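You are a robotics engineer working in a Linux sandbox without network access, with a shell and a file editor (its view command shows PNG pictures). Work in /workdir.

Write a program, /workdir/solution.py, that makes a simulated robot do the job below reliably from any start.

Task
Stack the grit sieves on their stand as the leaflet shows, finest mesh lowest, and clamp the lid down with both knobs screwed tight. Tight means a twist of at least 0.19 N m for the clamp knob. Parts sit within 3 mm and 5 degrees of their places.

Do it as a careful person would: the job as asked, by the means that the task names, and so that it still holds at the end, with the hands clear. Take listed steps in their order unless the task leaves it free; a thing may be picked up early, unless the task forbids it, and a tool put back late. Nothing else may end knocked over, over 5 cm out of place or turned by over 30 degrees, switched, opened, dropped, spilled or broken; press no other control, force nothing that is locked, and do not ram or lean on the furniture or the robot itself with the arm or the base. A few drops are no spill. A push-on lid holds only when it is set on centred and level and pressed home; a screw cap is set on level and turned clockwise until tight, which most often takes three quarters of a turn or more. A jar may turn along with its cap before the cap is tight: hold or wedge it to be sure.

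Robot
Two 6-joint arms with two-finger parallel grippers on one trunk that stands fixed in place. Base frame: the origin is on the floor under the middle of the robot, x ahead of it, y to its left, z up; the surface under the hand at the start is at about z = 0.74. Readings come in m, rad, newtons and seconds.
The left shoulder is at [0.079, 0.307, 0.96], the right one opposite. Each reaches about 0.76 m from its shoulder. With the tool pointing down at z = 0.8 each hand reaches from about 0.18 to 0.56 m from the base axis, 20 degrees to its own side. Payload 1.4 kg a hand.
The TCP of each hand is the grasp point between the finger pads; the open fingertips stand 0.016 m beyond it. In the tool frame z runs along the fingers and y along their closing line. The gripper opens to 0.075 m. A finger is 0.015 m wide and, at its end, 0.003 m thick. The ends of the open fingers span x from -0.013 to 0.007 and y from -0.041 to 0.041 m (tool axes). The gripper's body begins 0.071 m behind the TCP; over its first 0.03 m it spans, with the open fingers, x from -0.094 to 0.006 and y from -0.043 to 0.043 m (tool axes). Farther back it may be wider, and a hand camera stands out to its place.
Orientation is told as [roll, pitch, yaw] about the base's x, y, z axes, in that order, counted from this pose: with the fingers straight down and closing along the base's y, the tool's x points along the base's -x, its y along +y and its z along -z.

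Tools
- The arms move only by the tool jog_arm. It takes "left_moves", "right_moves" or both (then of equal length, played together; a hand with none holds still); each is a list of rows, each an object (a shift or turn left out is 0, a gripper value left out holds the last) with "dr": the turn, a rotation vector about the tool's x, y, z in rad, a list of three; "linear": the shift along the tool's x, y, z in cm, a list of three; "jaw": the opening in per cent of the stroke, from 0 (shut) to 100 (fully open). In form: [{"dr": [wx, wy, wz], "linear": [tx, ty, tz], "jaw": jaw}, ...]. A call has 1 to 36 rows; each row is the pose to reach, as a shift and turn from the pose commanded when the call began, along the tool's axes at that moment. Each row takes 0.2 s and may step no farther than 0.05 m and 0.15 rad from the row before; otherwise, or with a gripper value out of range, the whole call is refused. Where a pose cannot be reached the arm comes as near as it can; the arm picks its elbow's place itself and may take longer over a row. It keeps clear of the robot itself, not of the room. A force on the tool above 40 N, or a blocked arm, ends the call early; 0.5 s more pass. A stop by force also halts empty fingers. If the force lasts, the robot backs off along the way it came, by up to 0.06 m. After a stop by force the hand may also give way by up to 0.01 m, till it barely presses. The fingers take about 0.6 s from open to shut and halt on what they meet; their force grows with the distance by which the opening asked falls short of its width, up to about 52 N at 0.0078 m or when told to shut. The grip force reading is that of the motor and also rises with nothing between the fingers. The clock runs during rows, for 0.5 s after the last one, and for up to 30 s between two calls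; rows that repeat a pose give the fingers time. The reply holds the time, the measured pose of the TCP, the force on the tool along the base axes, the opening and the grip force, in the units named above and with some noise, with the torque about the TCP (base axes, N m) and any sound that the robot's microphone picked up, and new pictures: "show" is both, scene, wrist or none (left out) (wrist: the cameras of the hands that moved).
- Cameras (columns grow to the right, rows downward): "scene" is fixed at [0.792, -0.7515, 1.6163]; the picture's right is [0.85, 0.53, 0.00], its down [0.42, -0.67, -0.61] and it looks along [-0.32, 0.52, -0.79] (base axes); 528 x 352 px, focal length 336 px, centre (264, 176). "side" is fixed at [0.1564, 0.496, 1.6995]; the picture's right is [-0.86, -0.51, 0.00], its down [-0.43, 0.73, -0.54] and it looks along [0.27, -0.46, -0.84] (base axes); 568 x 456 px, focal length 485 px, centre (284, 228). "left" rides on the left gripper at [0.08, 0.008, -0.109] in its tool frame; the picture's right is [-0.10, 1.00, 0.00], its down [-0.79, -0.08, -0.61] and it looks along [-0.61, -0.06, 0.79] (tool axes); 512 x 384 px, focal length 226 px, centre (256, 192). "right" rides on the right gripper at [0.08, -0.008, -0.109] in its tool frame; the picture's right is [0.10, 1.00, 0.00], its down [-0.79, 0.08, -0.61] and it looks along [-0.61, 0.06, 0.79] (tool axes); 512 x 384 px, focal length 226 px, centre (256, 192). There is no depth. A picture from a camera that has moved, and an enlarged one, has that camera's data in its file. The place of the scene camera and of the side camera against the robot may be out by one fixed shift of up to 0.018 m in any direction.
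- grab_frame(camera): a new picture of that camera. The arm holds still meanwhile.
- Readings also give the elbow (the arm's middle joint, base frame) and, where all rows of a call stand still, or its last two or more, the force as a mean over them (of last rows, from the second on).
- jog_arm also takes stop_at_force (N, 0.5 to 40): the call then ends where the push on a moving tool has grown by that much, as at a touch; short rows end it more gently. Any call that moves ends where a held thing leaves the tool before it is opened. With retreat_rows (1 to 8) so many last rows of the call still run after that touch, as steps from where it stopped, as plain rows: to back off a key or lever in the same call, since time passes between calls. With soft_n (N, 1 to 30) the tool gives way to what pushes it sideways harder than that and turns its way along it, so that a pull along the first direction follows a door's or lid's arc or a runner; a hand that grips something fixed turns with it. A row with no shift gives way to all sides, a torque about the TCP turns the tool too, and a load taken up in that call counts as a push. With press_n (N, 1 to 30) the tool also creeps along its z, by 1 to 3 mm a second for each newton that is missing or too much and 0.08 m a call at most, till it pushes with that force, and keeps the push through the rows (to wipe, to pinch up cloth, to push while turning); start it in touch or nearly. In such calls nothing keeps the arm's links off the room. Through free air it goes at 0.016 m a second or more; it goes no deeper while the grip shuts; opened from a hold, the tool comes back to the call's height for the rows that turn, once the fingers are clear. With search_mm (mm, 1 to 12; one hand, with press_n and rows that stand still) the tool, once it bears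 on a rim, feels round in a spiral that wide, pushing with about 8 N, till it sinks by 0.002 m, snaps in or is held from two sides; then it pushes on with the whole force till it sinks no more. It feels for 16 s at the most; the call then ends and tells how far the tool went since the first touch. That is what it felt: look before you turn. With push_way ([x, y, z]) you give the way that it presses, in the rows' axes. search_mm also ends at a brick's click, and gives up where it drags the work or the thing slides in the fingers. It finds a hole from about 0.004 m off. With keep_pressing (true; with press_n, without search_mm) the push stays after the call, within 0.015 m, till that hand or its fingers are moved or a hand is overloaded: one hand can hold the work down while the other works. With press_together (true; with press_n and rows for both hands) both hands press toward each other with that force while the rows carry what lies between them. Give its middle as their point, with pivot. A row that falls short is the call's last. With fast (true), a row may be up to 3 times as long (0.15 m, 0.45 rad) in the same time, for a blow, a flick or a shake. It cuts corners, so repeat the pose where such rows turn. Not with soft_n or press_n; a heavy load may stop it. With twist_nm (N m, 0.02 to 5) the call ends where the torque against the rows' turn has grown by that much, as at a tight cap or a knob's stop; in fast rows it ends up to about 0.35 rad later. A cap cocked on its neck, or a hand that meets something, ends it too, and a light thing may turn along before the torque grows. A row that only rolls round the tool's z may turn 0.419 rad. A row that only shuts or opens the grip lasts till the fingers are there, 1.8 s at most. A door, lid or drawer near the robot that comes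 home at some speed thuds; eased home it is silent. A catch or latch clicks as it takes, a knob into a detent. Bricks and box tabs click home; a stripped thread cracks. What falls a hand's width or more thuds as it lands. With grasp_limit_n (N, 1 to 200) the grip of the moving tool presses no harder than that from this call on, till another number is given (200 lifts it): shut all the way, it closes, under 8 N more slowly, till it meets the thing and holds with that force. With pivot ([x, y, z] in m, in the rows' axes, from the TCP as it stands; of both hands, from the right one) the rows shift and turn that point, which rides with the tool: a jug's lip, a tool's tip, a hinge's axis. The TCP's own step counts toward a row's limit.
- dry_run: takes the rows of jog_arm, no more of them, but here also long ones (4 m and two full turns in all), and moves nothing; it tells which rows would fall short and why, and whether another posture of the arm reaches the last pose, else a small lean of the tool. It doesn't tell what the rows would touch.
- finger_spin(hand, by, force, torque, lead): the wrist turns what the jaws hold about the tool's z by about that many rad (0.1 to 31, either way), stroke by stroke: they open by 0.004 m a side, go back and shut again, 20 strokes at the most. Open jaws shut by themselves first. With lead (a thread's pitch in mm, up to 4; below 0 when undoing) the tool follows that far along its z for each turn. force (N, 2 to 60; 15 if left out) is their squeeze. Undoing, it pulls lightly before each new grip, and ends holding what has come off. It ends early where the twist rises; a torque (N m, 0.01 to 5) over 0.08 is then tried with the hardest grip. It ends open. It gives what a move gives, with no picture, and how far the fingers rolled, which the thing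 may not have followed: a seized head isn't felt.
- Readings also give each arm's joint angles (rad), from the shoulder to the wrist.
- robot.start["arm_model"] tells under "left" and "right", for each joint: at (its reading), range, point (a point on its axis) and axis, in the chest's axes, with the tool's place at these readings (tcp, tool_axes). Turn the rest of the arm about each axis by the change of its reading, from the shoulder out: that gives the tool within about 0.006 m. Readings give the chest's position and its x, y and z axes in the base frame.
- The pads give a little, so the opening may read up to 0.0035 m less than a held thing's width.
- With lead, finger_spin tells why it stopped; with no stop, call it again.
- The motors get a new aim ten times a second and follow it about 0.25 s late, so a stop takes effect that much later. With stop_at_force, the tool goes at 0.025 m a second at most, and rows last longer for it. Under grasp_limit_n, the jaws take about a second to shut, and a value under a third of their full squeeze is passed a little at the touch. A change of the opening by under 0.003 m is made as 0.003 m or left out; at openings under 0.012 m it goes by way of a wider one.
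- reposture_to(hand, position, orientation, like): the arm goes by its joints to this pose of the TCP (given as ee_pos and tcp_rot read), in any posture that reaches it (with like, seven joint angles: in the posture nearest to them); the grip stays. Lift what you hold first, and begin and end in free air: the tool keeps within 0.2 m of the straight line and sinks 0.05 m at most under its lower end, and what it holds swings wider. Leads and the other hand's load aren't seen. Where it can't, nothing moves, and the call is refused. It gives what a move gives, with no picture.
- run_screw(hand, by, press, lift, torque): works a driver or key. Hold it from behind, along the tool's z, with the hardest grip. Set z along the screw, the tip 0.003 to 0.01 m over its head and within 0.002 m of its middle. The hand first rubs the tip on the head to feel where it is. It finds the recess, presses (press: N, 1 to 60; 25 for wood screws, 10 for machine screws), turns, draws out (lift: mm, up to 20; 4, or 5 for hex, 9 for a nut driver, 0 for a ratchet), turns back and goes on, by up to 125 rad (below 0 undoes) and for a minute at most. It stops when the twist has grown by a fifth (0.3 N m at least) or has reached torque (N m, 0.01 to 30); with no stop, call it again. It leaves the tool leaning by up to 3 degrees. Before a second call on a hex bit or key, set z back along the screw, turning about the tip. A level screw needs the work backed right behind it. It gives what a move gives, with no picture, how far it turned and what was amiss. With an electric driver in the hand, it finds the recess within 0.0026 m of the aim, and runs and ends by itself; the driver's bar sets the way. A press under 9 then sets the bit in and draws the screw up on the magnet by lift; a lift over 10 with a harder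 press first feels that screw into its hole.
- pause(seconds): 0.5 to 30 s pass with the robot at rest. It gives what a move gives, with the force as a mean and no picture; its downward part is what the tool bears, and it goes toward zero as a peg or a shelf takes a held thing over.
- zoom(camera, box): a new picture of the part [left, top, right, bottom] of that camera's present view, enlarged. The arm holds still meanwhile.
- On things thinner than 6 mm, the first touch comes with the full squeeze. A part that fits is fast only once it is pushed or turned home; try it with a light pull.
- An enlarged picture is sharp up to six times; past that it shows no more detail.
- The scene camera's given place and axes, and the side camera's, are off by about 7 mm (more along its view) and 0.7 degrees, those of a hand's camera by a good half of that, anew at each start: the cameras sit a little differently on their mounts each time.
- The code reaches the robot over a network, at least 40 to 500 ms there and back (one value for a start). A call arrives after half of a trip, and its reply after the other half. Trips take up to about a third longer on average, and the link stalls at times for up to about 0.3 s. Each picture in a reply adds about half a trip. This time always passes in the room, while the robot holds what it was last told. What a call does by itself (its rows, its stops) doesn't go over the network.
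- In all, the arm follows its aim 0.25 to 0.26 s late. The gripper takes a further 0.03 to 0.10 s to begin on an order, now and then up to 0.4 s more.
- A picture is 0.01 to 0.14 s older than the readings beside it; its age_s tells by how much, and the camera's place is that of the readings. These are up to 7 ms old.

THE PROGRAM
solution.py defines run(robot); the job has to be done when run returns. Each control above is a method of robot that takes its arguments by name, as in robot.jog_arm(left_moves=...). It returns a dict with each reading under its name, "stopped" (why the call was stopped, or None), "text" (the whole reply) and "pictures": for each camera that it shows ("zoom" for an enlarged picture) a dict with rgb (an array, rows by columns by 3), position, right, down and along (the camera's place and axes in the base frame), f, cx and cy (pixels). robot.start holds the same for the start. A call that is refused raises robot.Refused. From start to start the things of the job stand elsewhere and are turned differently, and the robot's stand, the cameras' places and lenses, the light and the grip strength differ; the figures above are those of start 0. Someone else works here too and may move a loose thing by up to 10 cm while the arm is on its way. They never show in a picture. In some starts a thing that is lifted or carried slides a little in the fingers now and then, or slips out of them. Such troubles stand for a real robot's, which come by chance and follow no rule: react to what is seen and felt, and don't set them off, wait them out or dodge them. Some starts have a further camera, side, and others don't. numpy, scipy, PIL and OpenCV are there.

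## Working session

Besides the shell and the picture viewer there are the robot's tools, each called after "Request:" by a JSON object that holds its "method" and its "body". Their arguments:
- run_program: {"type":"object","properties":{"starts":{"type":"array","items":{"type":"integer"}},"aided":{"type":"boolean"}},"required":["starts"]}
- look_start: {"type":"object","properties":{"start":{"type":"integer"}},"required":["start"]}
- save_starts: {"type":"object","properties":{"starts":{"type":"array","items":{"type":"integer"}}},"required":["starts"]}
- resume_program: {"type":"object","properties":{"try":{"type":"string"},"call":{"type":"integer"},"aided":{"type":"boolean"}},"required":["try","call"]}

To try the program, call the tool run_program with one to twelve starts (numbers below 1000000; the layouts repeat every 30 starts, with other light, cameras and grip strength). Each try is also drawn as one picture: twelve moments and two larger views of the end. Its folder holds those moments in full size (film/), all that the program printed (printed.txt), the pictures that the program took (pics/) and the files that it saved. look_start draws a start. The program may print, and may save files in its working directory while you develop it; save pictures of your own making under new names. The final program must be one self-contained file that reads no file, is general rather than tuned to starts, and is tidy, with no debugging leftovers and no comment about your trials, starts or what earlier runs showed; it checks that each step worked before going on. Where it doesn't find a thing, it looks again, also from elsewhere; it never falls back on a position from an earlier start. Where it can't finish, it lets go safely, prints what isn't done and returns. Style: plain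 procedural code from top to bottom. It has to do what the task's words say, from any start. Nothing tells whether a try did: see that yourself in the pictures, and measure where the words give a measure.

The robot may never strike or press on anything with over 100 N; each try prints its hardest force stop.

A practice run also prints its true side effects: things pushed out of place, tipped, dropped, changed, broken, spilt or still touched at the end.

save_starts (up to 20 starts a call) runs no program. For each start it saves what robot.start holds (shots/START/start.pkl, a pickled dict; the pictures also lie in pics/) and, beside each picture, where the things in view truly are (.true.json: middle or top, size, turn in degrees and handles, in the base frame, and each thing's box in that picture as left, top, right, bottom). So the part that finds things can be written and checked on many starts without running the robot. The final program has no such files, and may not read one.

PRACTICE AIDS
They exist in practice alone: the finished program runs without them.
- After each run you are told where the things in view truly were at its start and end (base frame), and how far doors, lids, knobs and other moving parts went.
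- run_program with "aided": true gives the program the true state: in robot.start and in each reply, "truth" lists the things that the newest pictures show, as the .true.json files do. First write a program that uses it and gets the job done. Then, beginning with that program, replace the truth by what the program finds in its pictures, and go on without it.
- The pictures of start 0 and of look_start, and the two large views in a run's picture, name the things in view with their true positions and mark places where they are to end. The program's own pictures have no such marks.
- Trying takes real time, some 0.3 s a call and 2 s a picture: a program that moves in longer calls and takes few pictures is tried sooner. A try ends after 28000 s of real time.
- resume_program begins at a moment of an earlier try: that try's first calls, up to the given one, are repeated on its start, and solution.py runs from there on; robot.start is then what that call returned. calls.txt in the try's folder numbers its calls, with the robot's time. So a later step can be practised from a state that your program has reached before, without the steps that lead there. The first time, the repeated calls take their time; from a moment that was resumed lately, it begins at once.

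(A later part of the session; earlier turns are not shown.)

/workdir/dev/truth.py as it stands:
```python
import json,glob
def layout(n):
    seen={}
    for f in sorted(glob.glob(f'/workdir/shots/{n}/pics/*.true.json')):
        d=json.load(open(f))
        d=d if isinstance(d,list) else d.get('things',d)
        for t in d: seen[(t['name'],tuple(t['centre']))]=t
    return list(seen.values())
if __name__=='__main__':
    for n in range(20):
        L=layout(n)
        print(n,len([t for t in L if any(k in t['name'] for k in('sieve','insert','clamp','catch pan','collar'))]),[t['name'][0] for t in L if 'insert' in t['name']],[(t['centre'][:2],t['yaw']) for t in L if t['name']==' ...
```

```bash
cd /workdir/dev && cat src/50_plan.py src/60_move.py
```

```text
# ---------------------------------------------------------------- keeping clear of things

FINGER_BALLS = np.array([(x, 0.8 * r, z, r) for z, r, xs in (
    (0.012, 0.004, (-0.007, 0.001)), (0.002, 0.005, (-0.014, -0.007, 0.0)), (-0.011, 0.006, (-0.023, -0.012, -0.001)),
    (-0.027, 0.009, (-0.034, -0.019, -0.004)), (-0.046, 0.013, (-0.048, -0.028, -0.008))) for x in xs])
HAND_BALLS = np.array([(x, y, -0.07, 0.018) for x in (-0.08, -0.056, -0.032, -0.008) for y in (-0.03, 0, 0.03)]
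                      + [(-0.044, 0, z, 0.034) for z in (-0.1, -0.125, -0.15, -0.172)] + [(-0.078, 0, -0.095, 0.022)]
                      + [(x, 0, -0.113, 0.011) for x in (0, 0.02, 0.04, 0.06)] + [(0.082, 0, -0.111, 0.022)])
LINK_BALLS = (np.array([(0, 0, z, 0.05) for z in (0.18, 0.26)]),
              np.array([(-0.06, 0, z, 0.042) for z in (0.03, 0.08, 0.125, 0.165, 0.205, 0.245)]),
              np.array([(-0.06, 0, 0.074, 0.038), (-0.05, 0, 0.035, 0.038)]))
POLAR_SCALE = np.array([0.4, 1, 1, 0.15, 0.15, 0.15])


def block(x, y, top, radius, half=(0, 0), yaw=0.0, bottom=0.0):
    """An upright obstacle with a rounded-rectangle footprint."""
    return x, y, yaw, half[0], half[1], radius, (top + bottom) / 2, (top - bottom) / 2


def blocks_of(name, T):
    (x, y, z), yaw, shape = T[:3, 3], yaw_of(T), shape_of(name)
    if name == 'stand':
        return [block(x, y, z + BASE, 0, (0.1, 0.06), yaw), block(x, y, z + 0.023, 0.048)] + [
            block(*carry(T, np.array([s, 0, top])), radius) for s in (-POST, POST)
            for top, radius in ((SHOULDER, 0.0075), (STUD_TOP, 0.004))]
    if name == 'leaflet':
        return [block(x, y, z + shape.height * k / 6, 0.008, (0.016 * (7 - k), 0.21), yaw) for k in range(1, 7)]
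    if name == 'bar':
        return [block(x, y, z + shape.height, 0, (0.095, 0.012), yaw, z)]
    return [block(x, y, z + shape.height, shape.radius, bottom=z)]


def fixed_blocks(job, arm):
    """The robot's plate, the arm's own foot, the other arm where it rests, and what lies beside the work area."""
    return [block(0.03, 0, 0.9, 0, (0.12, 0.44), bottom=0.83), block(0.06, -0.3 * arm.side, 0.99, 0.05),
            block(0.11, 0.35 * arm.side, 1.3, 0.08, (0.07, 0), arm.side * np.pi / 4, 0.9)] + job.sides


def hull_points(name):
    shape = shape_of(name)
    if name == 'bar':
        return np.array([(x, y, z) for x in np.linspace(-0.095, 0.095, 11) for y in (-0.012, 0.012) for z in (0, 0.012)])
    return np.vstack([circle(shape.radius, 0, 16), circle(shape.radius / 2, 0, 6), circle(shape.radius, shape.height, 16)])


def body(arm, q, opening, load=np.zeros((0, 3))):
    """Centres and radii of balls that cover the fingers, the load, the hand and the arm, in that order."""
    finger = FINGER_BALLS + [0, opening / 2, 0, 0]
    tool = np.vstack([finger, finger * [1, -1, 1, 1], np.c_[load, np.full(len(load), 0.001)], HAND_BALLS])
    frames = true_links(arm, q)
    sets = list(zip(frames[3:] + frames[:3], (tool,) + LINK_BALLS))
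    centres = [balls[:, :3] @ np.swapaxes(T[..., :3, :3], -1, -2) + T[..., None, :3, 3] for T, balls in sets]
    return np.concatenate(centres, -2), np.concatenate([balls[:, 3] for _, balls in sets])


def gap(centres, radii, blocks):
    """The least distance between a set of balls and the blocks."""
    x, y, z = np.ascontiguousarray(np.moveaxis(centres, -1, 0), np.float32)
    least = np.ones_like(x)
    for bx, by, yaw, hx, hy, radius, bz, hz in np.array(blocks, np.float32):
        u, v = x - bx, y - by
        if hx or hy:
            c, s = np.cos(yaw), np.sin(yaw)
            u, v = np.maximum(abs(c * u + s * v) - hx, 0), np.maximum(abs(c * v - s * u) - hy, 0)
        side, up = np.maximum(np.sqrt(u * u + v * v) - radius, 0), np.maximum(abs(z - bz) - hz, 0)
        least = np.minimum(least, side * side + up * up)
    return (np.sqrt(least) - radii).min(-1)


def polar(arm, T):
    """A tool pose as bearing, radius and height from the arm's foot, heading against the bearing, roll and pitch."""
    x, y, z = T[:3, 3] - mount(arm.side)[:3, 3]
    bearing = np.arctan2(y, x)
    heading, roll, pitch = Rotation.from_matrix(rot(2, -bearing) @ T[:3, :3] @ DOWN).as_euler('ZXY')
    return np.array([bearing, np.hypot(x, y), z, heading, roll, -pitch])


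def from_polar(arm, u):
    bearing, radius, z, heading, roll, pitch = np.moveaxis(u, -1, 0)
    return pose(rot(2, bearing + heading) @ rot(0, roll) @ rot(1, -pitch) @ DOWN,
                mount(arm.side)[:3, 3] + np.stack([radius * np.cos(bearing), radius * np.sin(bearing), z], -1))


def between(a, b):
    count = int(np.linalg.norm((b - a) * POLAR_SCALE) / 0.006) + 2
    return a + np.outer(np.arange(1, count + 1) / count, b - a)


def route(start, goal, room, wanted, keep_level):
    """Polar waypoints from start to goal with `room` of `wanted` or more, less near a tight end; None if none is found."""
    ends = np.minimum(room(np.array([start, goal])), wanted) - 0.002

    def free_share(a, b):
        u = between(a, b)
        need = [end + 0.15 * np.maximum(np.linalg.norm((u - tip) * POLAR_SCALE, axis=1) - 0.02, 0)
                for end, tip in zip(ends, (start, goal))]
        bad = np.flatnonzero(room(u) < np.minimum(np.minimum(*need), wanted))
        return bad[0] / len(u) if len(bad) else 1.0

    def grow(tree, target):
        near = int(np.argmin(np.linalg.norm((np.array([u for u, _ in tree]) - target) * POLAR_SCALE, axis=1)))
        share = free_share(tree[near][0], target)
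        if share > 0:
            tree.append((tree[near][0] + share * (target - tree[near][0]), near))
        return share

    def branch(tree):
        at, path = len(tree) - 1, []
        while at is not None:
            u, at = tree[at]
            path.append(u)
        return path

    if free_share(start, goal) == 1:
        return [start, goal]
    rng = np.random.default_rng(0)
    trees = [(start, None)], [(goal, None)]
    for turn in range(1500):
        mine, other = trees[turn % 2], trees[1 - turn % 2]
        centre = mine[rng.integers(len(mine))][0] if rng.random() < 0.6 else start + rng.random() * (goal - start)
        spread = rng.choice([0.02, 0.05, 0.1]) / POLAR_SCALE * [1, 1, 1, 1, 0, 0 if keep_level and turn < 700 else 0.5]
        if grow(mine, centre + rng.normal(size=6) * spread) > 0 and grow(other, mine[-1][0]) == 1:
            path = branch(trees[0])[::-1] + branch(trees[1])[1:]
            for _ in range(80):
                i, j = np.sort(rng.integers(len(path) - 1, size=2))
                a, b = (path[k] + rng.random() * (path[k + 1] - path[k]) for k in (i, j))
                if i < j and free_share(a, b) == 1:
                    path = path[:i + 1] + [a, b] + path[j + 1:]
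            return path
    return None


def free_way(job, arm, goal):
    """Tool poses, one for each row, that lead to the goal well above the loose parts and around all else; or None."""
    blocks = fixed_blocks(job, arm) + [block(0.5, 0, TABLE + 0.045, 2)] + [
        b for thing in job.things if thing is not arm.part and not thing.lost and (thing.seated or not on_table(thing.T))
        for b in blocks_of(thing.name, thing.T)]
    load = carry(inv(arm.hold), hull_points(arm.part.name)) if arm.part else np.zeros((0, 3))

    def room(u):
        q = motor_angles(arm, from_polar(arm, u))
        return np.minimum(gap(*body(arm, q, arm.width, load), blocks), 0.25 * joint_room(q))

    for wanted in (0.025, 0.012):
        path = route(polar(arm, tool_pose(arm)), polar(arm, goal), room, wanted, arm.part is not None)
        if path:
            u = np.vstack([path[0]] + [between(a, b) for a, b in zip(path, path[1:])])
            steps = np.diff(u, axis=0)
            rows = np.maximum(np.linalg.norm(steps * POLAR_SCALE, axis=1) / np.clip(room(u[1:]), 0.008, 0.03),
                              abs(np.diff(motor_angles(arm, from_polar(arm, u)), axis=0)).max(1) / 0.15)
            rows = np.r_[0, np.cumsum(np.maximum(rows, np.hypot(abs(steps[:, 0] + steps[:, 3]), abs(steps[:, 4:]).sum(1)) / 0.12))]
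            at = np.linspace(0, rows[-1], int(rows[-1]) + 2)[1:]
            return from_polar(arm, np.stack([np.interp(at, rows, column) for column in u.T], -1))
    return None


# ---------------------------------------------------------------- choosing a grip

def new_grip(tip, opening, width, sink, offsets=((0, 0, 0),)):
    """Fingertip height over the part's foot, opening, width when shut, how deep it sinks into its seat, and where it is held."""
    return Record(tip=tip, opening=opening, width=width, sink=sink, offsets=np.array(offsets))


PAD = np.array([-0.003, 0, 0.009])
WALL = (0, -0.0406, 0), (0, 0.0406, 0)
GRIPS = {'pan': new_grip(0.021, 0.022, 0.003, 0.007, WALL), 'frame': new_grip(0.023, 0.022, 0.003, SPIGOT, WALL),
         'collar': new_grip(0.031, 0.022, 0.003, SPIGOT, WALL), 'insert': new_grip(0.012, 0.03, 0.014, 0.028),
         'lid': new_grip(0.016, 0.04, 0.026, SPIGOT), 'knob': new_grip(0.004, 0.04, 0.0256, 0.014),
         'bar': new_grip(0.003, 0.048, 0.024, 0.026, [(x / 1000, 0, 0) for x in (-85, -60, -40, -20, 0, 20, 40, 60, 85)])}


def grip_of(name):
    return GRIPS[name.split()[-1]]


def holds_for(name):
    """The tool's pose in the part's frame for each way to grip it."""
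    pitch = np.radians(np.arange(0, 86, 5))[:, None]
    R = tool_rotation(0, pitch)
    pad = grip_of(name).offsets + UP * (grip_of(name).tip + 0.007 * np.cos(pitch) + 0.008 * np.sin(pitch))[..., None]
    return pose(R, pad - R @ PAD).reshape(-1, 4, 4)


def rise_at(name, T):
    """How far above T the hand comes and goes."""
    return max(grip_of(name).sink + 0.015, 0.026, TABLE + 0.07 - T[2, 3])


def rate(job, arm, thing, T, holds, skews=(0,)):
    """How easily the arm holds the thing at T, for each hold and each heading, and the tool's poses.

    With `skews` the fingers may come down askew on the bar, which turns into line as they shut.
    """
    name = thing.name
    turns = np.radians(np.arange(0, 360, 7.5) if shape_of(name).round else (0, 180))
    straight = (T @ upright(0, 0, 0, turns))[:, None] @ holds[:, None, None]
    R = rot(2, np.radians(skews)) @ straight[..., :3, :3]
    tools = pose(R, straight[..., :3, 3] + (straight[..., :3, :3] - R) @ PAD)
    q = motor_angles(arm, np.array([tools, shifted(tools, UP * rise_at(name, T))]))
    room = joint_room(q).min(0)
    ease, near = np.full(room.shape, -np.inf), room > 0.03
    if near.any():
        others, hosts = fixed_blocks(job, arm), [block(0.5, 0, TABLE, 2)] + blocks_of(name, T)
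        for other in job.things:
            if other is not thing and not other.lost:
                under = not on_table(T) and not on_table(other.T) and other.T[2, 3] < T[2, 3]
                (hosts if under else others).extend(blocks_of(other.name, other.T))
        centres, radii = body(arm, q[:, near], grip_of(name).opening)
        hand = 2 * len(FINGER_BALLS)
        clear = np.minimum(gap(centres, radii, others).min(0), gap(centres[0, :, hand:], radii[hand:], hosts))
        if len(skews) > 1:
            turned_to = (tools @ inv(holds)[:, None, None])[near]
            swept = hull_points(name) @ np.swapaxes(turned_to[:, :3, :3], 1, 2) + turned_to[:, None, :3, 3]
            clear[(gap(swept, 0.002, others) < 0) & (np.broadcast_to(skews, near.shape)[near] != 0)] = 0
        ease[near] = np.where(clear > 0.003, np.minimum(np.minimum(room[near] / 0.25, clear / 0.02), 1), -np.inf)
    dislike = 0.2 * np.arccos(-holds[:, 2, 2]) + 3 * abs(holds[:, 0, 3]) * (name == 'bar')
    ease -= dislike[:, None, None] + 0.008 * np.abs(skews) + 0.05 * abs(q[0, ..., 5])
    return ease.reshape(len(holds), -1), tools.reshape(len(holds), -1, 4, 4)


def rests(job, thing):
    """Free places where the thing can be put down for a new grip."""
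    yaws = [0] if shape_of(thing.name).round else np.radians(np.arange(0, 180, 15))
    blocks = [b for other in job.things if other is not thing for b in blocks_of(other.name, other.T)]
    places = [upright(x, y, TABLE, yaw) for x in np.arange(0.28, 0.57, 0.04) for y in np.arange(-0.4, 0.41, 0.05)
              if cv2.pointPolygonTest(job.area, (float(x), float(y)), True) > -0.005 for yaw in yaws]
    places = [T for T in places if gap(carry(T, hull_points(thing.name)), 0, blocks) > 0.014]
    for lid in job.things:
        if lid.name == 'lid' and thing.name == 'bar':
            places += [upright(*lid.T[:2, 3], lid.T[2, 3] + SHAPES['lid'].height, yaw_of(job.stand.T) + yaw) for yaw in yaws[2:-1]]
    return places


def next_move(job, thing, goal, attempt):
    """The arm, its hold, the tool's pose at the pick and the place to go to, which is the goal or a rest on the way; or None."""
    holds = holds_for(thing.name)

    def best_headings(T, skews=(0,)):
        ease, tools = (np.concatenate(part) for part in zip(*[rate(job, arm, thing, T, holds, skews) for arm in job.arms]))
        return ease.max(1), tools[np.arange(len(ease)), ease.argmax(1)]

    here, tools = best_headings(thing.T, range(-30, 31, 6) if thing.name == 'bar' and on_table(thing.T) else (0,))
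    here -= np.random.default_rng(attempt).random(len(here)) * 0.1 * max(attempt - 2, 0)
    places = [goal]
    if np.minimum(here, best_headings(goal)[0]).max() < 0.25:
        places += rests(job, thing)
    ease = np.array([best_headings(T)[0] for T in places])
    onward, totals = np.where(np.arange(len(places)) == 0, 1.0, -np.inf), []
    for stops in range(3):
        eases = np.broadcast_arrays(here, ease, onward[:, None])
        totals.append(np.min(eases, 0) + 0.1 * np.sum(eases, 0) - 0.4 * stops)
        onward = np.minimum(ease, np.minimum(ease, onward[:, None]).max(0)).max(1)
    if np.max(totals) == -np.inf:
        return None
    _, place, way = np.unravel_index(np.argmax(totals), np.shape(totals))
    trace('plan', thing.name, job.arms[way // len(holds)].hand, 'stops', _, 'ease', here[way], ease[place, way], 'pitch', np.degrees(np.arccos(-holds[way % len(holds), 2, 2])), 'off', holds[way % len(holds), :2, 3], 'to', places[place][:3, 3])  #dev
    return Record(arm=job.arms[way // len(holds)], hold=holds[way % len(holds)], tool=tools[way], place=places[place])


# ---------------------------------------------------------------- moving and looking

def jog(job, arm, angles, jaw=None, **options):
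    """Send the arm through readings of its joints, as shifts from where it is; returns why it was stopped, if it was."""
    grip = {} if jaw is None else {'jaw': 100 * jaw / STROKE}
    base = arm.q
    for first in range(0, len(angles), 36):
        batch = np.array(angles[first:first + 36])
        rows = [{'dr': logm(step[:3, :3]).tolist(), 'linear': (100 * step[:3, 3]).tolist(), **grip}
                for step in inv(reading_pose(arm, base)) @ reading_pose(arm, batch)]
        reply = job.robot.jog_arm(**{arm.hand + '_moves': rows}, **options)
        base, reached = batch[-1], joints(arm.side, inv(mount(arm.side)) @ read_pose(reply, arm.hand))
        trace('jog', arm.hand[0], len(rows), jaw, options or '', 'err', np.round(1000 * (reading_pose(arm, reached) - reading_pose(arm, base))[:3, 3], 1), 'F', reply[arm.hand + '_force'], 'M', reply[arm.hand + '_torque'], 'w', 1000 * reply[arm.hand + '_grip_width'], (reply['stopped'] or '')[:110], level=2)  #dev
        for q in [q for q in batch if not reply['stopped'] and abs(q[0] - base[0]) > 0.01] + [reached]:
            note_angles(arm, q)
        arm.width, arm.parked = reply[arm.hand + '_grip_width'], False
        if arm.part and arm.width < 0.4 * grip_of(arm.part.name).width:
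            trace('DROPPED', arm.part.name, tool_pose(arm)[:3, 3])  #dev
            move_spot(job, arm.part, upright(*(tool_pose(arm) @ inv(arm.hold))[:2, 3]))
            arm.part.lost, arm.part = True, None
            return 'the part has left the fingers'
        if reply['stopped'] or abs(reached - base).max() > 0.06:
            return reply['stopped'] or 'the arm fell short'
    return None


def follow(job, arm, poses, jaw=None, **options):
    """Take the true tool through the poses, making up for the play of the first joint."""
    q = motor_angles(arm, np.array(poses))
    play, bearing = arm.play, arm.q[0]
    for row in q:
        if abs(row[0] - bearing) > 0.0004:
            play, bearing = -np.sign(row[0] - bearing) * PLAY, row[0]
        row[0] += arm.play - play
    return jog(job, arm, q, jaw, **options)


def straight(job, arm, goal, step=0.01, settle=2, **options):
    """Move the tool along a line and let it settle."""
    start = tool_pose(arm)
    change = np.r_[goal[:3, 3] - start[:3, 3], logm(goal[:3, :3] @ start[:3, :3].T)]
    count = int(max(np.linalg.norm(change[:3]) / step, np.linalg.norm(change[3:]) / 0.08)) + 1
    shares = np.minimum(np.arange(1, count + settle + 1) / count, 1)
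    return follow(job, arm, [nudged(start, share * change, start[:3, 3]) for share in shares], **options)


def settle(job, arm, goal):
    """Move the tool to a pose close by, again if friction leaves it short; returns why it was stopped, if it was."""
    for _ in range(3):
        stopped = straight(job, arm, goal, step=0.006, settle=3)
        if stopped or np.linalg.norm((tool_pose(arm) - goal)[:2, 3]) < 0.0004:
            break
    return stopped


def set_jaw(job, arm, opening):
    return jog(job, arm, [arm.q] * 4, opening)


def perch(arm, outward, radius, z, pitch, twist=0):
    """A tool pose from its bearing and heading in degrees toward the arm's own side."""
    return from_polar(arm, np.array([-arm.side * np.radians(outward), radius, z - 0.96, -arm.side * np.radians(twist), 0,
                                     np.radians(pitch)]))


def travel(job, arm, goal, jaw=None):
    """Go to the pose by a free way, with the other arm out of the way; returns whether it got there."""
    for other in job.arms:
        if other is not arm and not park(job, other):
            return False
    return go(job, arm, goal, jaw)


def go(job, arm, goal, jaw=None):
    way = free_way(job, arm, goal) if joint_room(motor_angles(arm, goal)) > 0 else None
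    return way is not None and not follow(job, arm, [*way, goal, goal], jaw)


def park(job, arm):
    if not arm.parked:
        arm.parked = go(job, arm, perch(arm, 45, 0.22, 1.04, 15))
    return arm.parked


def shoot(job, arm, box):
    picture = job.robot.zoom(camera=arm.hand, box=[int(edge) for edge in box])['pictures']['zoom']
    note_angles(arm, joints(arm.side, inv(mount(arm.side)) @ picture_pose(picture) @ inv(arm.lens.T)))
    view = make_view(picture)
    view.arm, view.q, view.play = arm, arm.q, arm.play
    return view


def look(job, arm, points=None, box=None):
    """A view from the hand's camera: enlarged to the box or to take in the points, else whole."""
    size = arm.lens.size
    if points is not None:
        uv = np.clip(pixels(arm.lens, carry(inv(camera_of(Record(arm=arm, q=arm.q, play=arm.play))), points)), 0, size)
        span = size * np.clip(((uv.max(0) - uv.min(0) + 28) / size).max(), 0.25, 1)
        corner = np.clip((uv.max(0) + uv.min(0) - span) / 2, 0, size - span)
        box = np.r_[corner, corner + span]
    view = shoot(job, arm, (0, 0, *size) if box is None else box)
    hide_gripper(view, inv(arm.eye), arm.width + 0.002 * (arm.part is not None))
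    return view


def covers_for(job, view, but):
    """The shapes and poses, in the camera's frame, of the things near the hand that may hide others."""
    arm, camera = view.arm, camera_of(view)
    covers = [(shape_of(thing.name), inv(camera) @ thing.T) for thing in job.things
              if thing is not but and thing is not arm.part and thing.name != 'leaflet' and not thing.lost
              and np.linalg.norm(thing.T[:2, 3] - camera[:2, 3]) < 0.3]
    return covers + ([(shape_of(arm.part.name), inv(camera) @ held_pose(arm))] if arm.part and arm.part is not but else [])


def sight(job, view, thing, T, across, along, turn, **options):
    """The fit of a thing that should be near T, with its pose in the room as `world`; None if it isn't seen there."""
    camera = camera_of(view)
    fit = locate(view, shape_of(thing.name), inv(camera) @ T, across, along, turn, covers_for(job, view, thing), **options)
    if fit:
        fit.world = camera @ fit.T
    snap(view, thing, T, fit, covers_for(job, view, thing), (across, along, turn), options)  #dev
    return fit if fit and fit.score > 0.25 else None
```

```bash
cd /workdir/dev && cat src/70_survey.py src/80_handle.py src/95_run.py
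```

```text
# ---------------------------------------------------------------- surveying the table

ROUND_PARTS = ['pan', 'collar', 'lid', 'knob', 'knob'] + 4 * ['frame'] + [c + ' insert' for c in ('red', 'yellow', 'green', 'blue')]
LOOKOUTS = ((35, 0.36, 1.04, 18, 0), (15, 0.36, 1.04, 22, -45), (0, 0.45, 1.04, 32, 0), (-20, 0.36, 1.04, 22, 45),
            (-40, 0.36, 1.04, 20, 0), (-25, 0.2, 1.03, 6, 0), (20, 0.2, 1.03, 6, 0))
MORE_LOOKOUTS = ((55, 0.3, 1.04, 12, 0), (25, 0.44, 1.04, 30, 10), (0, 0.3, 1.04, 12, 0), (-25, 0.44, 1.04, 30, -10),
                 (-55, 0.28, 1.04, 12, 0), (-10, 0.3, 1.04, 8, -70), (0, 0.3, 1.04, 8, 70))
HALVES = (0, 0, 272, 204), (240, 0, 512, 204)


def find_eye(job, arm):
    """Measure where the camera sits on the tool from the open fingers in its picture; returns whether that worked."""
    fit = locate(shoot(job, arm, (156, 125, 356, 275)), OPEN_FINGERS, inv(arm.lens.T), 0.003, 0.008, 0.006)
    trace('eye', arm.hand, fit and fit.score, fit and 1000 * (inv(fit.T) - arm.lens.T)[:3, 3])  #dev
    if fit and fit.score > 0.55:
        arm.eye = inv(fit.T)
    return arm.eye is not arm.lens.T


def build_map(job, views):
    """Find the things in the survey's views and calibrate the arms by them; returns the names that are missing."""
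    job.sightings = []
    for view in views:
        for name, fit in view.found:
            add_sighting(job, view, name, fit)
    gather(job, ROUND_PARTS, 0.06)
    calibrate(job, (60, 30, 15, 8, 4))
    job.things = gather(job, ROUND_PARTS, 0.015)
    calibrate(job)
    for name in ('stand', 'bar', 'leaflet'):
        T = find_flat(views, [camera_of(view) for view in views], name)
        if T is not None:
            thing = new_spot(name, T)
            fits = [(view, locate(view, SHAPES[name], inv(camera_of(view)) @ T, 0.004, 0.004, 0.025)) for view in views]
            fits = [(view, fit) for view, fit in fits if fit and fit.share > 0.35 and fit.score > 0.3]
            for view, fit in fits:
                add_sighting(job, view, name, fit, thing)
            job.things += [thing] if fits else []
    calibrate(job)
    missing = ROUND_PARTS + ['stand', 'bar', 'leaflet']
    for thing in job.things:
        if sum(s.score for s in job.sightings if s.spot is thing) > 0.5:
            missing.remove(thing.name)
    return missing


def survey(job):
    """Look over the table with both hands, again from other places if something is missing; returns what still is."""
    for arm in job.arms:
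        go(job, arm, perch(arm, -np.degrees(arm.q[0]), 0.22, 1.03, 12), STROKE)
    views = []
    for lookouts in (LOOKOUTS, MORE_LOOKOUTS):
        for arm in job.arms:
            for lookout in lookouts:
                if travel(job, arm, perch(arm, *lookout)) and (arm.eye is not arm.lens.T or find_eye(job, arm)):
                    for box in HALVES:
                        views.append(look(job, arm, box=box))
                        views[-1].found = find_round(views[-1], camera_of(views[-1]), sorted(set(ROUND_PARTS)))
        missing = build_map(job, views)
        if not missing:
            break
    names = [thing.name for thing in job.things]
    missing = [name for name in missing if names.count(name) < max(ROUND_PARTS.count(name), 1)]
    if not missing:
        job.stand = job.things[names.index('stand')]
        job.area = cv2.convexHull(np.float32([thing.T[:2, 3] for thing in job.things if thing.name != 'leaflet']))
        job.sides = [block(0.6, y, TABLE + 0.14, 0, (0.4, 0.5)) for y in (job.area[..., 1].min() - 0.64, job.area[..., 1].max() + 0.64)]
    return missing


def scan(job, view):
    """Bring the map up to date with the loose parts that a wide view shows."""
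    camera = camera_of(view)
    unseen = [thing for thing in job.things if not thing.seated and thing is not view.arm.part and on_table(thing.T)]
    names = sorted({thing.name for thing in unseen})
    found = find_round(view, camera, [name for name in names if name != 'bar'])
    T = find_flat([view], [camera], 'bar') if 'bar' in names else None
    fit = T is not None and locate(view, SHAPES['bar'], inv(camera) @ T, 0.004, 0.004, 0.04)
    if fit and fit.score > 0.5 and fit.share > 0.6:
        found.append(('bar', fit))
    found = [(name, fit) for name, fit in found if np.linalg.norm(fit.T[:3, 3]) < view.f / 600]

    def distance(thing, fit):
        return np.linalg.norm((camera @ fit.T - thing.T)[:2, 3])

    for moved in (False, True):
        for name, fit in found:
            T, doubt = camera @ fit.T, 0.003 + 0.04 * np.linalg.norm(fit.T[:3, 3])
            there = [t for t in job.things if not t.lost and t is not view.arm.part and distance(t, fit) < min(2 * doubt, 0.04)]
            if not moved:
                owners = [t for t in unseen if t.name == name and not t.lost and distance(t, fit) < doubt
                          and (name != 'bar' or abs(np.sin(yaw_of(T) - yaw_of(t.T))) < 0.05)]
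            else:
                owners = [t for t in unseen if t.name == name and (t.lost or distance(t, fit) < 0.12)
                          and all(other is t for other in there) and abs(T[2, 3] - TABLE) < 0.6 * doubt]
            if owners:
                thing = min(owners, key=lambda t: (not t.lost, distance(t, fit)))
                unseen = [t for t in unseen if t is not thing]
                if moved:
                    trace('MOVED', name, thing.T[:2, 3], T[:3, 3], 'score', fit.score)  #dev
                    move_spot(job, thing, upright(*T[:2, 3], TABLE, yaw_of(T)))
                add_sighting(job, view, name, Record(**{**vars(fit), 'T': inv(camera) @ facing(thing, T, thing.T[:3, 0])}), thing)
    calibrate(job)


def search(job, thing, arm):
    """Look for a lost part, first from where the arm is, then from the lookouts nearest to where it was last."""
    last = thing.T[:3, 3].copy()

    def remoteness(entry):
        camera = perch(*entry) @ entry[0].eye
        return np.linalg.norm(carry(inv(camera), last) - [0, -0.1, 0.33])

    scan(job, look(job, arm))
    for entry in sorted([(arm, *lookout) for arm in job.arms for lookout in LOOKOUTS + MORE_LOOKOUTS], key=remoteness):
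        if not thing.lost:
            break
        if travel(job, entry[0], perch(*entry), STROKE):
            for box in HALVES:
                scan(job, look(job, entry[0], box=box))
    return not thing.lost


# ---------------------------------------------------------------- taking and setting down

def outline_of(thing, T):
    return carry(T, hull_points(thing.name))


def check_hold(job, view):
    """Measure how the part sits in the fingers, where it may have slid or turned; returns whether it was seen."""
    arm = view.arm
    tool, T = tool_pose(arm), held_pose(arm)
    x, y, z = inv(arm.eye)[:3, :3].T
    lever = carry(inv(arm.hold @ arm.eye), shape_of(arm.part.name).middle) - carry(inv(arm.eye), PAD)
    slides = np.array([np.r_[0.004 * x, 0, 0, 0], np.r_[0.004 * z, 0, 0, 0], 0.1 * np.r_[np.cross(y, lever), y]])
    fit = sight(job, view, arm.part, T, 0.002, 0.002, 0.03)
    slid = sight(job, view, arm.part, T, 0.001, 0.001, 0.02, slides=slides)
    if slid and (not fit or slid.score > fit.score + 0.03):
        fit = slid
    if fit:
        arm.hold = inv(facing(arm.part, fit.world, np.cross(tool[:3, 1], UP))) @ tool
    return fit is not None


def back_off(job, arm, rise):
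    straight(job, arm, shifted(tool_pose(arm), UP * rise), settle=1)


def take(job, thing, move):
    """Pick the thing up as planned; returns whether it is in the hand."""
    arm, grip, name = move.arm, grip_of(thing.name), thing.name
    planned, rise, hover = thing.T, rise_at(name, thing.T), shape_of(name).height - grip.tip + 0.01
    if not travel(job, arm, shifted(move.tool, UP * rise), grip.opening):
        return False
    if on_table(planned):
        before = [other.T for other in job.things]
        scan(job, look(job, arm))
        if any(np.linalg.norm((other.T - T)[:3, 3]) > 0.008 for other, T in zip(job.things, before)):
            return False
    for height in (hover, 0):
        view = look(job, arm, outline_of(thing, thing.T))
        fit = sight(job, view, thing, thing.T, 0.003, 0.003, 0.02)
        if not fit or on_table(planned) and not looks_like(view, name, fit):
            back_off(job, arm, rise - hover if not height else 0)
            thing.lost = True
            return False
        if on_table(planned):
            add_sighting(job, view, name, fit, thing)
            calibrate(job)
        seen = camera_of(view) @ fit.T
        tool = nudged(move.tool, np.r_[(seen - planned)[:3, 3], 0, 0, logm(seen[:3, :3] @ planned[:3, :3].T)[2]], planned[:3, 3])
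        if height:
            straight(job, arm, shifted(tool, UP * height))
    blocked_way = straight(job, arm, shifted(tool, UP * hover), settle=0) or straight(job, arm, tool, stop_at_force=12)
    if not blocked_way:
        set_jaw(job, arm, 0)
    trace('width', 1000 * arm.width)  #dev
    if blocked_way or not 0.4 * grip.width < arm.width < grip.width + 0.004:
        set_jaw(job, arm, grip.opening)
        back_off(job, arm, rise)
        return False
    arm.part, arm.hold = thing, move.hold
    straight(job, arm, shifted(tool, UP * rise))
    if arm.part:
        check_hold(job, look(job, arm, outline_of(thing, held_pose(arm))))
    return arm.part is not None


def step_aside(job, arm):
    """The shortest shift of the hand from which the held bar leaves both studs in sight, or None."""
    tool = tool_pose(arm)
    view = Record(f=arm.lens.f, centre=arm.lens.centre, free=np.ones(arm.lens.size[::-1].astype(int), np.float32))
    hide_gripper(view, inv(arm.eye), arm.width)
    tips = carry(job.stand.T, np.vstack([circle(0.007, z, 8) + [x, 0, 0] for x in (-POST, POST) for z in (0.235, STUD_TOP)]))
    shifts = [side * tool[:3, 1] + back * np.cross(UP, tool[:3, 1]) + up * UP
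              for side in np.arange(-0.08, 0.081, 0.01) for back in np.arange(-0.02, 0.061, 0.01) for up in (0, 0.02, 0.04)]
    for shift in sorted(shifts, key=np.linalg.norm):
        seen = in_sight(view, carry(inv(shifted(tool, shift) @ arm.eye), tips), [(SHAPES['bar'], inv(arm.hold @ arm.eye))])
        if seen.all() and joint_room(motor_angles(arm, shifted(tool, 1.25 * shift))) > 0.02:
            return shift
    return None


def see_stand(job, arm):
    """The stand's pose as the hand sees it now, or None. With the bar it looks from aside, on its way in."""
    tool = tool_pose(arm)
    shift = step_aside(job, arm) if arm.part.name == 'bar' else None
    trace('aside', shift)  #dev
    if shift is not None:
        if not go(job, arm, shifted(tool, 1.25 * shift)) or straight(job, arm, shifted(tool, shift), step=0.004):
            return None
    view = look(job, arm, carry(job.stand.T, np.array([(x, 0, z) for x in (-0.09, 0.09) for z in (0, STUD_TOP)])))
    fit = sight(job, view, job.stand, job.stand.T, 0.003, 0.003, 0.01)
    if fit and shift is not None:
        straight(job, arm, shifted(tool, (fit.world - job.stand.T)[:3] @ [0, 0, SHOULDER, 1]), step=0.006)
    return fit and fit.world


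def line_up(job, arm, aim, host, offset):
    """Bring the held part just above its seat by what the camera shows; returns the pose to lower it to, or None.

    A ring is set toward the stand's axis as far as its seat allows, so that the stack grows straight.
    """
    thing, seat = arm.part, inv(host.T) @ aim
    clear = grip_of(thing.name).sink + 0.004
    stand = None if 'insert' in thing.name else see_stand(job, arm)
    if host is job.stand and stand is None:
        return None
    for tries in range(6):
        if not arm.part:
            return None
        view = look(job, arm, np.vstack([outline_of(thing, held_pose(arm)), outline_of(thing, aim)]))
        if not check_hold(job, view):
            return None
        fit = Record(world=stand) if thing.name == 'bar' else sight(job, view, host, host.T, 0.003, 0.003, 0.01)
        if not fit:
            return None
        T = fit.world @ seat
        if tries == 0 and host is not job.stand and stand is not None:
            lean = (carry(stand, UP * (aim[2, 3] - TABLE)) - T[:3, 3]) * [1, 1, 0]
            trace('lean', 1000 * lean)  #dev
            offset = offset + lean * min(1, 0.001 / np.linalg.norm(lean))
        aim = upright(*(T[:3, 3] + offset), yaw_of(T))
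        miss = (held_pose(arm) - aim)[:3, 3] - UP * clear
        trace('miss', np.round(1000 * miss, 1), 'tilt', np.degrees(tilt_of(held_pose(arm))), 'yaw', np.degrees(yaw_of(inv(aim) @ held_pose(arm))))  #dev
        if abs(miss[2]) < 0.003 and np.hypot(*miss[:2]) < 0.0004 + 0.00015 * tries and tilt_of(held_pose(arm)) < 0.02:
            break
        if settle(job, arm, shifted(aim, UP * clear) @ arm.hold):
            return None
    return aim


def lower(job, arm, aim):
    """Lower the held part straight down to the height of `aim`; returns whether it got there level."""
    drop = held_pose(arm)[2, 3] - aim[2, 3]
    straight(job, arm, shifted(tool_pose(arm), -UP * drop), step=0.004, stop_at_force=12)
    if not arm.part or not check_hold(job, look(job, arm, outline_of(arm.part, aim))):
        return False
    trace('down', np.round(1000 * (held_pose(arm) - aim)[:3, 3], 1), 'tilt', np.degrees(tilt_of(held_pose(arm))))  #dev
    return held_pose(arm)[2, 3] < aim[2, 3] + 0.003 and tilt_of(held_pose(arm)) < 0.03


def put(job, arm, place, host=None, offset=np.zeros(3)):
    """Set the held part down at the place, lined up with its host if it has one; returns whether it was let go there."""
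    thing, grip, rise = arm.part, grip_of(arm.part.name), rise_at(arm.part.name, place)
    ease, tools = rate(job, arm, thing, place, arm.hold[None])
    if ease.max() == -np.inf or not travel(job, arm, shifted(tools[0, ease.argmax()], UP * rise)):
        return False
    aim = tools[0, ease.argmax()] @ inv(arm.hold)
    if host:
        aim = line_up(job, arm, aim, host, offset)
    else:
        check_hold(job, look(job, arm, outline_of(thing, held_pose(arm))))
        straight(job, arm, shifted(aim, UP * 0.012) @ arm.hold, stop_at_force=12)
    if aim is not None and thing.name == 'knob': return knob_test(job, arm, aim)  #dev
    stages = (0.018, 0) if host and thing.name == 'bar' else (0,)
    if aim is None or not all(arm.part and lower(job, arm, shifted(aim, UP * stage)) for stage in stages):
        back_off(job, arm, place[2, 3] + rise - held_pose(arm)[2, 3])
        return False
    arm.part = None
    set_jaw(job, arm, grip.opening)
    move_spot(job, thing, upright(*aim[:2, 3], place[2, 3], yaw_of(aim)))
    back_off(job, arm, rise)
    view = look(job, arm, outline_of(thing, aim))
    fit = sight(job, view, thing, aim, 0.003, 0.003, 0.04)
    if not fit:
        thing.lost = True
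    elif (np.linalg.norm((fit.world - aim)[:2, 3]) > 0.006 or tilt_of(fit.world) > 0.055
          or fit.world[2, 3] > aim[2, 3] + (0.006 if 'insert' in thing.name else 0.003)):
        trace('NOT SEATED')  #dev
        move_spot(job, thing, fit.world)
    else:
        thing.seated = host is not None
        if 'insert' not in thing.name or not host:
            add_sighting(job, view, thing.name, fit, thing)
            calibrate(job)
    return True


def put_aside(job, arm):
    """Set the held part down at a free place on the table nearby; returns whether the hand is empty."""
    thing = arm.part
    places = [T for T in rests(job, thing) if on_table(T)]
    places.sort(key=lambda T: np.linalg.norm((T - held_pose(arm))[:2, 3]))
    for T in [T for T in places if rate(job, arm, thing, T, arm.hold[None])[0].max() > 0][:5]:
        if arm.part:
            put(job, arm, T)
    return arm.part is None


def bring(job, thing, host, x, z):
    """Seat the thing on its host, at x along the stand and z above the table; returns whether it sits there."""
    arm = job.arms[0]
    for attempt in range(12):
        checkpoint(job)  #dev
        if thing.seated or thing.lost and not search(job, thing, arm):
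            break
        goal = upright(*carry(host.T, np.array([x, 0, 0]))[:2], TABLE + z, yaw_of(host.T))
        move = next_move(job, thing, goal, attempt)
        if move is None:
            break
        arm = move.arm
        if take(job, thing, move):
            for along, across in (0, 0), (0, 0), (1, 0), (-1, 0), (0, 1), (0, -1):
                if arm.part:
                    y = tool_pose(arm)[:3, 1]
                    put(job, arm, move.place, host if move.place is goal else None, 0.0015 * (along * np.cross(y, UP) + across * y))
            if arm.part and not put_aside(job, arm):
                break
    return thing.seated


# ---------------------------------------------------------------- the job

# Each step: the part, its place along the stand, and the height of its foot above the table.
STEPS = [('pan', 0, BASE)] + [step for level, colour in enumerate(('red', 'yellow', 'green', 'blue')) for step in (
    ('frame', 0, 0.042 + 0.028 * level), (colour + ' insert', 0, 0.05 + 0.028 * level))] + [
    ('collar', 0, 0.154), ('lid', 0, 0.19), ('bar', 0, 0.22), ('knob', -POST, 0.232), ('knob', POST, 0.232)]


def assemble(job):
    """Do the steps in order; returns what could not be done, or None."""
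    missing = not job.things and survey(job)
    if missing:
        return 'could not find: ' + ', '.join(missing)
    for name, x, z in STEPS[len(job.stack):STOP]:
        thing = min((t for t in job.things if t.name == name and not t.seated),
                    key=lambda t: np.linalg.norm((t.T - job.stand.T)[:2, 3]))
        rings = [t for t in job.stack if 'insert' not in t.name]
        if not bring(job, thing, job.stand if name in ('pan', 'bar', 'knob') else rings[-1], x, z):
            return 'could not seat the ' + name
        job.stack.append(thing)
    return None


def run(robot):
    job = Record(robot=robot, arms=[new_arm(robot.start, 'left', -1.0), new_arm(robot.start, 'right', 1.0)],
                 things=[], stack=[], sightings=[], sides=[])
    job = restored(job)  #dev
    trouble = assemble(job)
    checkpoint(job)  #dev
    for arm in job.arms:
        park(job, arm)
    print('Not done: ' + trouble if trouble else 'The sieves are stacked and clamped.')
```

```bash
cd /workdir/dev && cat x5.py devlog.py; cat st.py; cat p1.py; cat lib.py; ls /workdir/runs; ls
```

```text
def knob_test(job, arm, aim):
    thing = arm.part
    checkpoint(job)
    def rep(tag):
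        r = [x for x in LOG if x[0] == 'jog_arm'][-1][2]
        trace(tag, 'p', np.round(1000 * (held_pose(arm) - aim)[:3, 3], 1), 'yaw', np.degrees(yaw_of(held_pose(arm))), 'F', r[arm.hand + '_force'], 'M', r[arm.hand + '_torque'])
        return r[arm.hand + '_force']
    for k in range(9):
        st = straight(job, arm, shifted(tool_pose(arm), -UP * 0.0025), stop_at_force=8)
        if not arm.part: return False
        if rep('lower')[2] > 4 or st: break
    check_hold(job, look(job, arm, outline_of(arm.part, held_pose(arm))))
    rep('seen')
    T = held_pose(arm); T = upright(*T[:3, 3], yaw_of(T))
    arm.part = None; thing.T = T; thing.seated = True
    ease, _ = rate(job, arm, thing, T, arm.hold[None])
    ok = ease[0] > -np.inf
    lo = hi = 0
    while ok[(lo - 1) % 48] and lo > -10: lo -= 1
    while ok[(hi + 1) % 48] and hi < 10: hi += 1
    lo, hi = np.radians(7.5 * lo), np.radians(7.5 * hi)
    trace('range', np.degrees(lo), np.degrees(hi))
    def arc(a, b, step, **o):
        n = int(abs(b - a) / step) + 1
        return follow(job, arm, [T @ upright(0, 0, 0, t) @ arm.hold for t in list(np.linspace(a, b, n + 1)[1:]) + [b, b]], **o)
    def now(): return yaw_of(inv(T) @ held_pose(arm))
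    total = 0
    for stroke in range(40):
        a = now()
        st = arc(a, lo, 0.08, twist_nm=0.25)
        total += a - now(); rep('stroke %d total %.0f' % (stroke, np.degrees(total)))
        if st:
            if sum(t.name == 'knob' and t.seated for t in job.things) == 2:
                break
            for k in range(12):
                if now() - 0.04 < lo - 0.1: break
                a = now(); arc(a, a - 0.04, 0.04); total += a - now(); rep('more total %.0f' % np.degrees(total))
            if k > 6: break
        set_jaw(job, arm, 0.04)
        arc(now(), hi, 0.14)
        fit = sight(job, look(job, arm, outline_of(thing, T)), thing, T, 0.002, 0.002, 0.02)
        if fit:
            trace('knob at', np.round(1000 * (fit.world - aim)[:3, 3], 1))
            T = upright(*fit.world[:3, 3], yaw_of(T))
            straight(job, arm, T @ upright(0, 0, 0, hi) @ arm.hold)
        set_jaw(job, arm, 0); rep('shut')
    set_jaw(job, arm, 0.04)
    back_off(job, arm, 0.03)
    return True


import pickle, time, traceback, sys
_TR = open('trace.txt', 'w'); _SN = [0]; _T0 = time.time(); _CALLS = [0]; _LAST = {}
def _fmt(x):
    if isinstance(x, (float, np.floating)): return '%.3g' % x if abs(x) < 1 else '%.1f' % x
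    if isinstance(x, (np.ndarray, list, tuple)): return '[' + ' '.join(_fmt(v if not isinstance(v, (float, np.floating)) else round(float(v), 3)) for v in x) + ']'
    return str(x)
def trace(*a, level=1):
    print(('%d ' % _CALLS[0]) + '  ' * (level - 1) + ' '.join(_fmt(x) for x in a), file=_TR, flush=True)
SIGHTS = []
def snap(view, thing, T, fit, covers, sds=None, options=None):
    SIGHTS.append(dict(call=_CALLS[0], no=_SN[0], name=thing.name, T=T, camera=camera_of(view), fit=fit, sds=sds, options=options, hand=view.arm.hand, eye=view.arm.eye, width=view.arm.width,
        held=view.arm.part and view.arm.part.name, covers=[([k for k, v in SHAPES.items() if v is s][0], C) for s, C in covers]))
    im = view.rgb[:, :, ::-1].astype(np.uint8).copy()
    if fit:
        for a in pixels(view, seen_edges(view, shape_of(thing.name), fit.T, covers)[0]):
            cv2.circle(im, tuple(np.round(a * 16).astype(int)), 8, (0, 255, 0), -1, cv2.LINE_AA, 4)
    name = 'v%04d_%d.jpg' % (_CALLS[0], _SN[0]); _SN[0] += 1
    if SNAPS: cv2.imwrite(name, im)
    sd = fit and 1000 * np.sqrt(np.diag(camera_of(view)[:3, :3] @ np.linalg.inv(fit.info + np.diag([1e4] * 3 + [1e3] * 3))[:3, :3] @ camera_of(view)[:3, :3].T))
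    trace('see', thing.name, *(('none',) if not fit else ('sc %.2f sh %.2f' % (fit.score, fit.share), 'd', np.round(1000 * (fit.world - T)[:3, 3], 1), 'tilt %.1f' % np.degrees(tilt_of(fit.world)), 'sd', np.round(sd, 1))), name, level=2)
SNAPS = True
LOG = []
def _strip(r):
    r = dict(r)
    r['pictures'] = {k: {a: b for a, b in p.items() if a != 'rgb'} for k, p in r.get('pictures', {}).items()}
    return r
class Spy:
    def __init__(s, robot):
        s._r = robot; s.start = robot.start; s.Refused = robot.Refused; LOG.append(('start', {}, _strip(robot.start)))
    def __getattr__(s, name):
        def f(**kw):
            _CALLS[0] += 1
            r = getattr(s._r, name)(**kw); LOG.append((name, kw, _strip(r)))
            if r.get('truth'): _LAST['truth'] = r['truth']
            for line in r.get('text', '').split('\n'):
                if 'sound' in line or 'heard' in line: trace('SOUND', line)
            return r
        return f
_run = run
def run(robot):
    try: _run(Spy(robot))
    except Exception: print(traceback.format_exc()[-1200:]); trace(traceback.format_exc())
    finally: trace('real time', time.time() - _T0, 'cpu', time.process_time()); pickle.dump(LOG, open('log.pkl', 'wb')); pickle.dump((globals().get('RESUME_AT', 0), SIGHTS), open('sights.pkl', 'wb'))
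def checkpoint(job):
    robot, job.robot = job.robot, None
    pickle.dump(job, open('job%04d.pkl' % _CALLS[0], 'wb')); job.robot = robot
def restored(job):
    if 'RESUME' not in globals(): return job
    import base64, zlib
    old = pickle.loads(zlib.decompress(base64.b64decode(RESUME))); old.robot = job.robot; _CALLS[0] = RESUME_AT
    return old
if 'RESUME' in globals():
    def new_arm(*a): return None
import sys,glob,re
"""python st.py RUN : one line per part"""
for d in sorted(glob.glob(f'/workdir/runs/{sys.argv[1]}*')):
    print('==',d.split('/')[-1],open(d+'/printed.txt').read().strip()[-100:]);line=''
    for l in open(d+'/trace.txt'):
        if re.match(r'\d+   ',l):
            if 'stopped' in l and 'left the tool' not in l and 'torque' not in l: line+=' STOP'
            if 'see' in l and 'none' in l: line+=' none'
            continue
        w=l.split()
        if len(w)<2: continue
        if w[1]=='plan':
            m=re.search(r'plan (.*) (left|right) stops (\d).*pitch (\S+)',l)
            if line: print(line)
            line=f'{w[0]:>4} {m[1][:6]:6} {m[2][0]}{m[4].split(".")[0]:2}'+('*' if m[3]!='0' else ' ')
        elif w[1]=='miss': line+=' m'
        elif w[1] in('lean','down'): line+=' '+w[1][0]+re.search(r'\[.*\]',l)[0]+(w[-1][:3] if w[1]=='down' else '')
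        elif w[1] in('DROPPED','NOT','SOUND','real','Traceback','TIGHT','turned'): line+=' '+' '.join(w[1:])[:70]
        elif w[1]=='MOVED':
            a,b=[[float(x) for x in g.split()] for g in re.findall(r'\[(.*?)\]',l)];line+=' MOVED(%s %d)'%(w[2],1000*((a[0]-b[0])**2+(a[1]-b[1])**2)**.5)
    print(line)
from lib import *
import lib,json,re
VERB=len(sys.argv)>2
def trace(*a):
    if VERB: print('   ',*[np.round(x,3) if isinstance(x,(float,np.ndarray,np.floating)) else x for x in a])
lib.trace=trace
SEATS=[('pan',.016)]+[x for k,c in enumerate(('red','yellow','green','blue')) for x in (('frame',.042+.028*k),(c+' insert',.05+.028*k))]+[('collar',.154),('lid',.19),('bar',.22),('knob',.232),('knob',.232)]
def make_job(n):
    st=pickle.load(open(f'/workdir/shots/{n}/start.pkl','rb'))
    job=Record(arms=[new_arm(st,'left',-1.),new_arm(st,'right',1.)],sightings=[])
    tr=layout(n);job.things=[new_spot(nm,T) for nm,T in truth_parts(tr)]
    job.stand=[t for t in job.things if t.name=='stand'][0]
    job.area=cv2.convexHull(np.float32([t.T[:2,3] for t in job.things]))
    ys=job.area[:,0,1];job.sides=[block(.6,ys.max()+.64,TABLE+.14,0,(.4,.5)),block(.6,ys.min()-.64,TABLE+.14,0,(.4,.5))]
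    known={2:(.826,-.124,1),12:(.785,.195,-4),4:(.77,-.405,9),15:(.823,-.012,2),16:(.785,-.005,3)}
    lf=[(*t['centre'][:2],t['yaw']+90) for t in tr if t['name']=='leaflet']
    if lf: x,y,a=lf[0]
    elif n in known: x,y,a=known[n]
    else:
        x,y,a=job.stand.T[0,3]+.23,job.stand.T[1,3],0
        while any(abs(t.T[1,3]-y)<.24 and t.T[0,3]+shape_of(t.name).radius>x-.1 for t in job.things): x+=.01
    job.things.append(new_spot('leaflet',upright(x,y,TABLE,np.radians(a))))
    return job
def park_pose(arm): return from_polar(arm,np.array([-arm.side*np.pi/4,.22,.08,0,0,.26]))
if __name__=='__main__':
  for n in eval(sys.argv[1]):
    job=make_job(n);t0=time.time();line=f'{n:2d}';worst=1;moves=0;rows=0;kn=0
    def go(arm,T,what):
        global line,rows
        w=free_way(job,arm,T)
        if w is None: line+=f' NOWAY({what})'
        else: rows+=len(w)
        arm.q=motor_angles(arm,T)
    for a in job.arms: a.q=motor_angles(a,park_pose(a))
    cur=None
    for name,z in SEATS:
        dx=0
        if name=='knob': dx=(-POST,POST)[kn];kn+=1
        goal=job.stand.T@upright(dx,0,z)
        th=min([t for t in job.things if t.name==name and on_table(t.T)],key=lambda t:np.linalg.norm(t.T[:2,3]-goal[:2,3]))
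        line+=' '+name[:2]+':'
        for k in range(4):
            m=next_move(job,th,goal,0)
            if m is None: line+='NONE';break
            arm=m.arm;moves+=1
            if cur is not None and cur is not arm: go(cur,park_pose(cur),'park')
            cur=arm;arm.width=grip_of(name).opening
            go(arm,shifted(m.tool,UP*rise_at(name,th.T)),'pick')
            arm.part,arm.hold,arm.width=th,m.hold,grip_of(name).width
            e,tools=rate(job,arm,th,m.place,m.hold[None]);worst=min(worst,e.max())
            go(arm,shifted(tools[0,e.argmax()],UP*rise_at(name,m.place)),'place')
            arm.part=None;th.T=m.place
            line+=arm.hand[0].upper()+'%d'%round(np.degrees(np.arccos(-m.hold[2,2])))
            if m.place is goal: break
        th.T=goal
    print(line,'| moves',moves,'rows',rows,'worst %.2f'%worst,'t',round(time.time()-t0),flush=True)
import sys,pickle,glob,os,time
sys.path.insert(0,'/workdir/dev')
for _f in sorted(glob.glob('/workdir/dev/src/*.py')):
    exec(compile(open(_f).read(),_f,'exec'))
from logs import load
from truth import layout
np.set_printoptions(precision=4,suppress=True,linewidth=170)
NAME={'sieve stand':'stand','catch pan':'pan','sieve frame':'frame','filling collar':'collar','sieve lid':'lid','clamp bar':'bar','clamp knob':'knob'}
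for c in ('red','yellow','green','blue'): NAME[c+' mesh insert']=c+' insert'
def truth_parts(tr):
    return [(NAME[t['name']],upright(*t['centre'][:2],t['foot_top_z'][0],np.radians(t['yaw']))) for t in tr if t['name'] in NAME]
def overlay(view,items,k=1,mask=True):
    im=cv2.resize(view.rgb[:,:,::-1].astype(np.uint8),None,fx=k,fy=k,interpolation=cv2.INTER_CUBIC)
    if mask:
        cs,_=cv2.findContours(cv2.resize((view.free<.5).astype(np.uint8),None,fx=k,fy=k),cv2.RETR_LIST,cv2.CHAIN_APPROX_NONE)
        cv2.drawContours(im,cs,-1,(255,0,255),1)
    for shape,T,col,*cov in items:
        uv=pixels(view,seen_edges(view,shape,T,cov[0] if cov else ())[0])
        for a in (uv+.5)*k-.5: cv2.circle(im,tuple(np.round(a*16).astype(int)),10,col,-1,cv2.LINE_AA,4)
    return im
def grid_save(ims,nc,path='/tmp/m.png'):
    ims=list(ims)
    while len(ims)%nc: ims.append(ims[0]*0)
    cv2.imwrite(path,np.vstack([np.hstack(ims[i:i+nc]) for i in range(0,len(ims),nc)]))
def sights(run):
    """yields (record, view, covers) of a run's traced sights"""
    L=load(run);at,S=pickle.load(open(f'/workdir/runs/{run}/sights.pkl','rb'))
    for s in S:
        s=Record(**s)
        def view(s=s):
            v=make_view(L[s.call-at][2]['pictures']['zoom']);hide_gripper(v,inv(s.eye),s.width+.002*bool(s.held));return v
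        s.view=view;s.cov=[(SHAPES[k],T) for k,T in s.covers]
        yield s
002_start0
003_start0
004_start0
005_start0
006_start0
006_start3
006_start5
006_start9
007_start1
007_start12
007_start13
007_start15
007_start16
007_start2
007_start4
007_start5
008_start12
008_start15
008_start16
008_start2
008_start4
009_start0
010_start0
011_start0
012_start0
012_start3
013_start0
013_start12
014_start0
015_start0
016_start0
017_start1
017_start10
017_start19
017_start3
017_start4
017_start6
a1.py
a2.py
a3.py
a4.py
base0.py
build.py
c1.py
devlog.py
e1.py
e2.py
e3.py
e4.py
e5.py
f1.py
f2.py
g1.py
g2.py
g3.py
geo.py
kin.py
lib.py
logs.py
mask.py
mont.py
mp.py
ms.py
mv.py
p1.py
p2.py
p3.py
p4.py
plan.py
shapes.py
src
src_bak1
st.py
t1.py
t2.py
t3.py
t4.py
t5.py
t6.py
t7.py
t8.py
track.py
truth.py
x1.py
x2.py
x3.py
x4.py
x5.py
```

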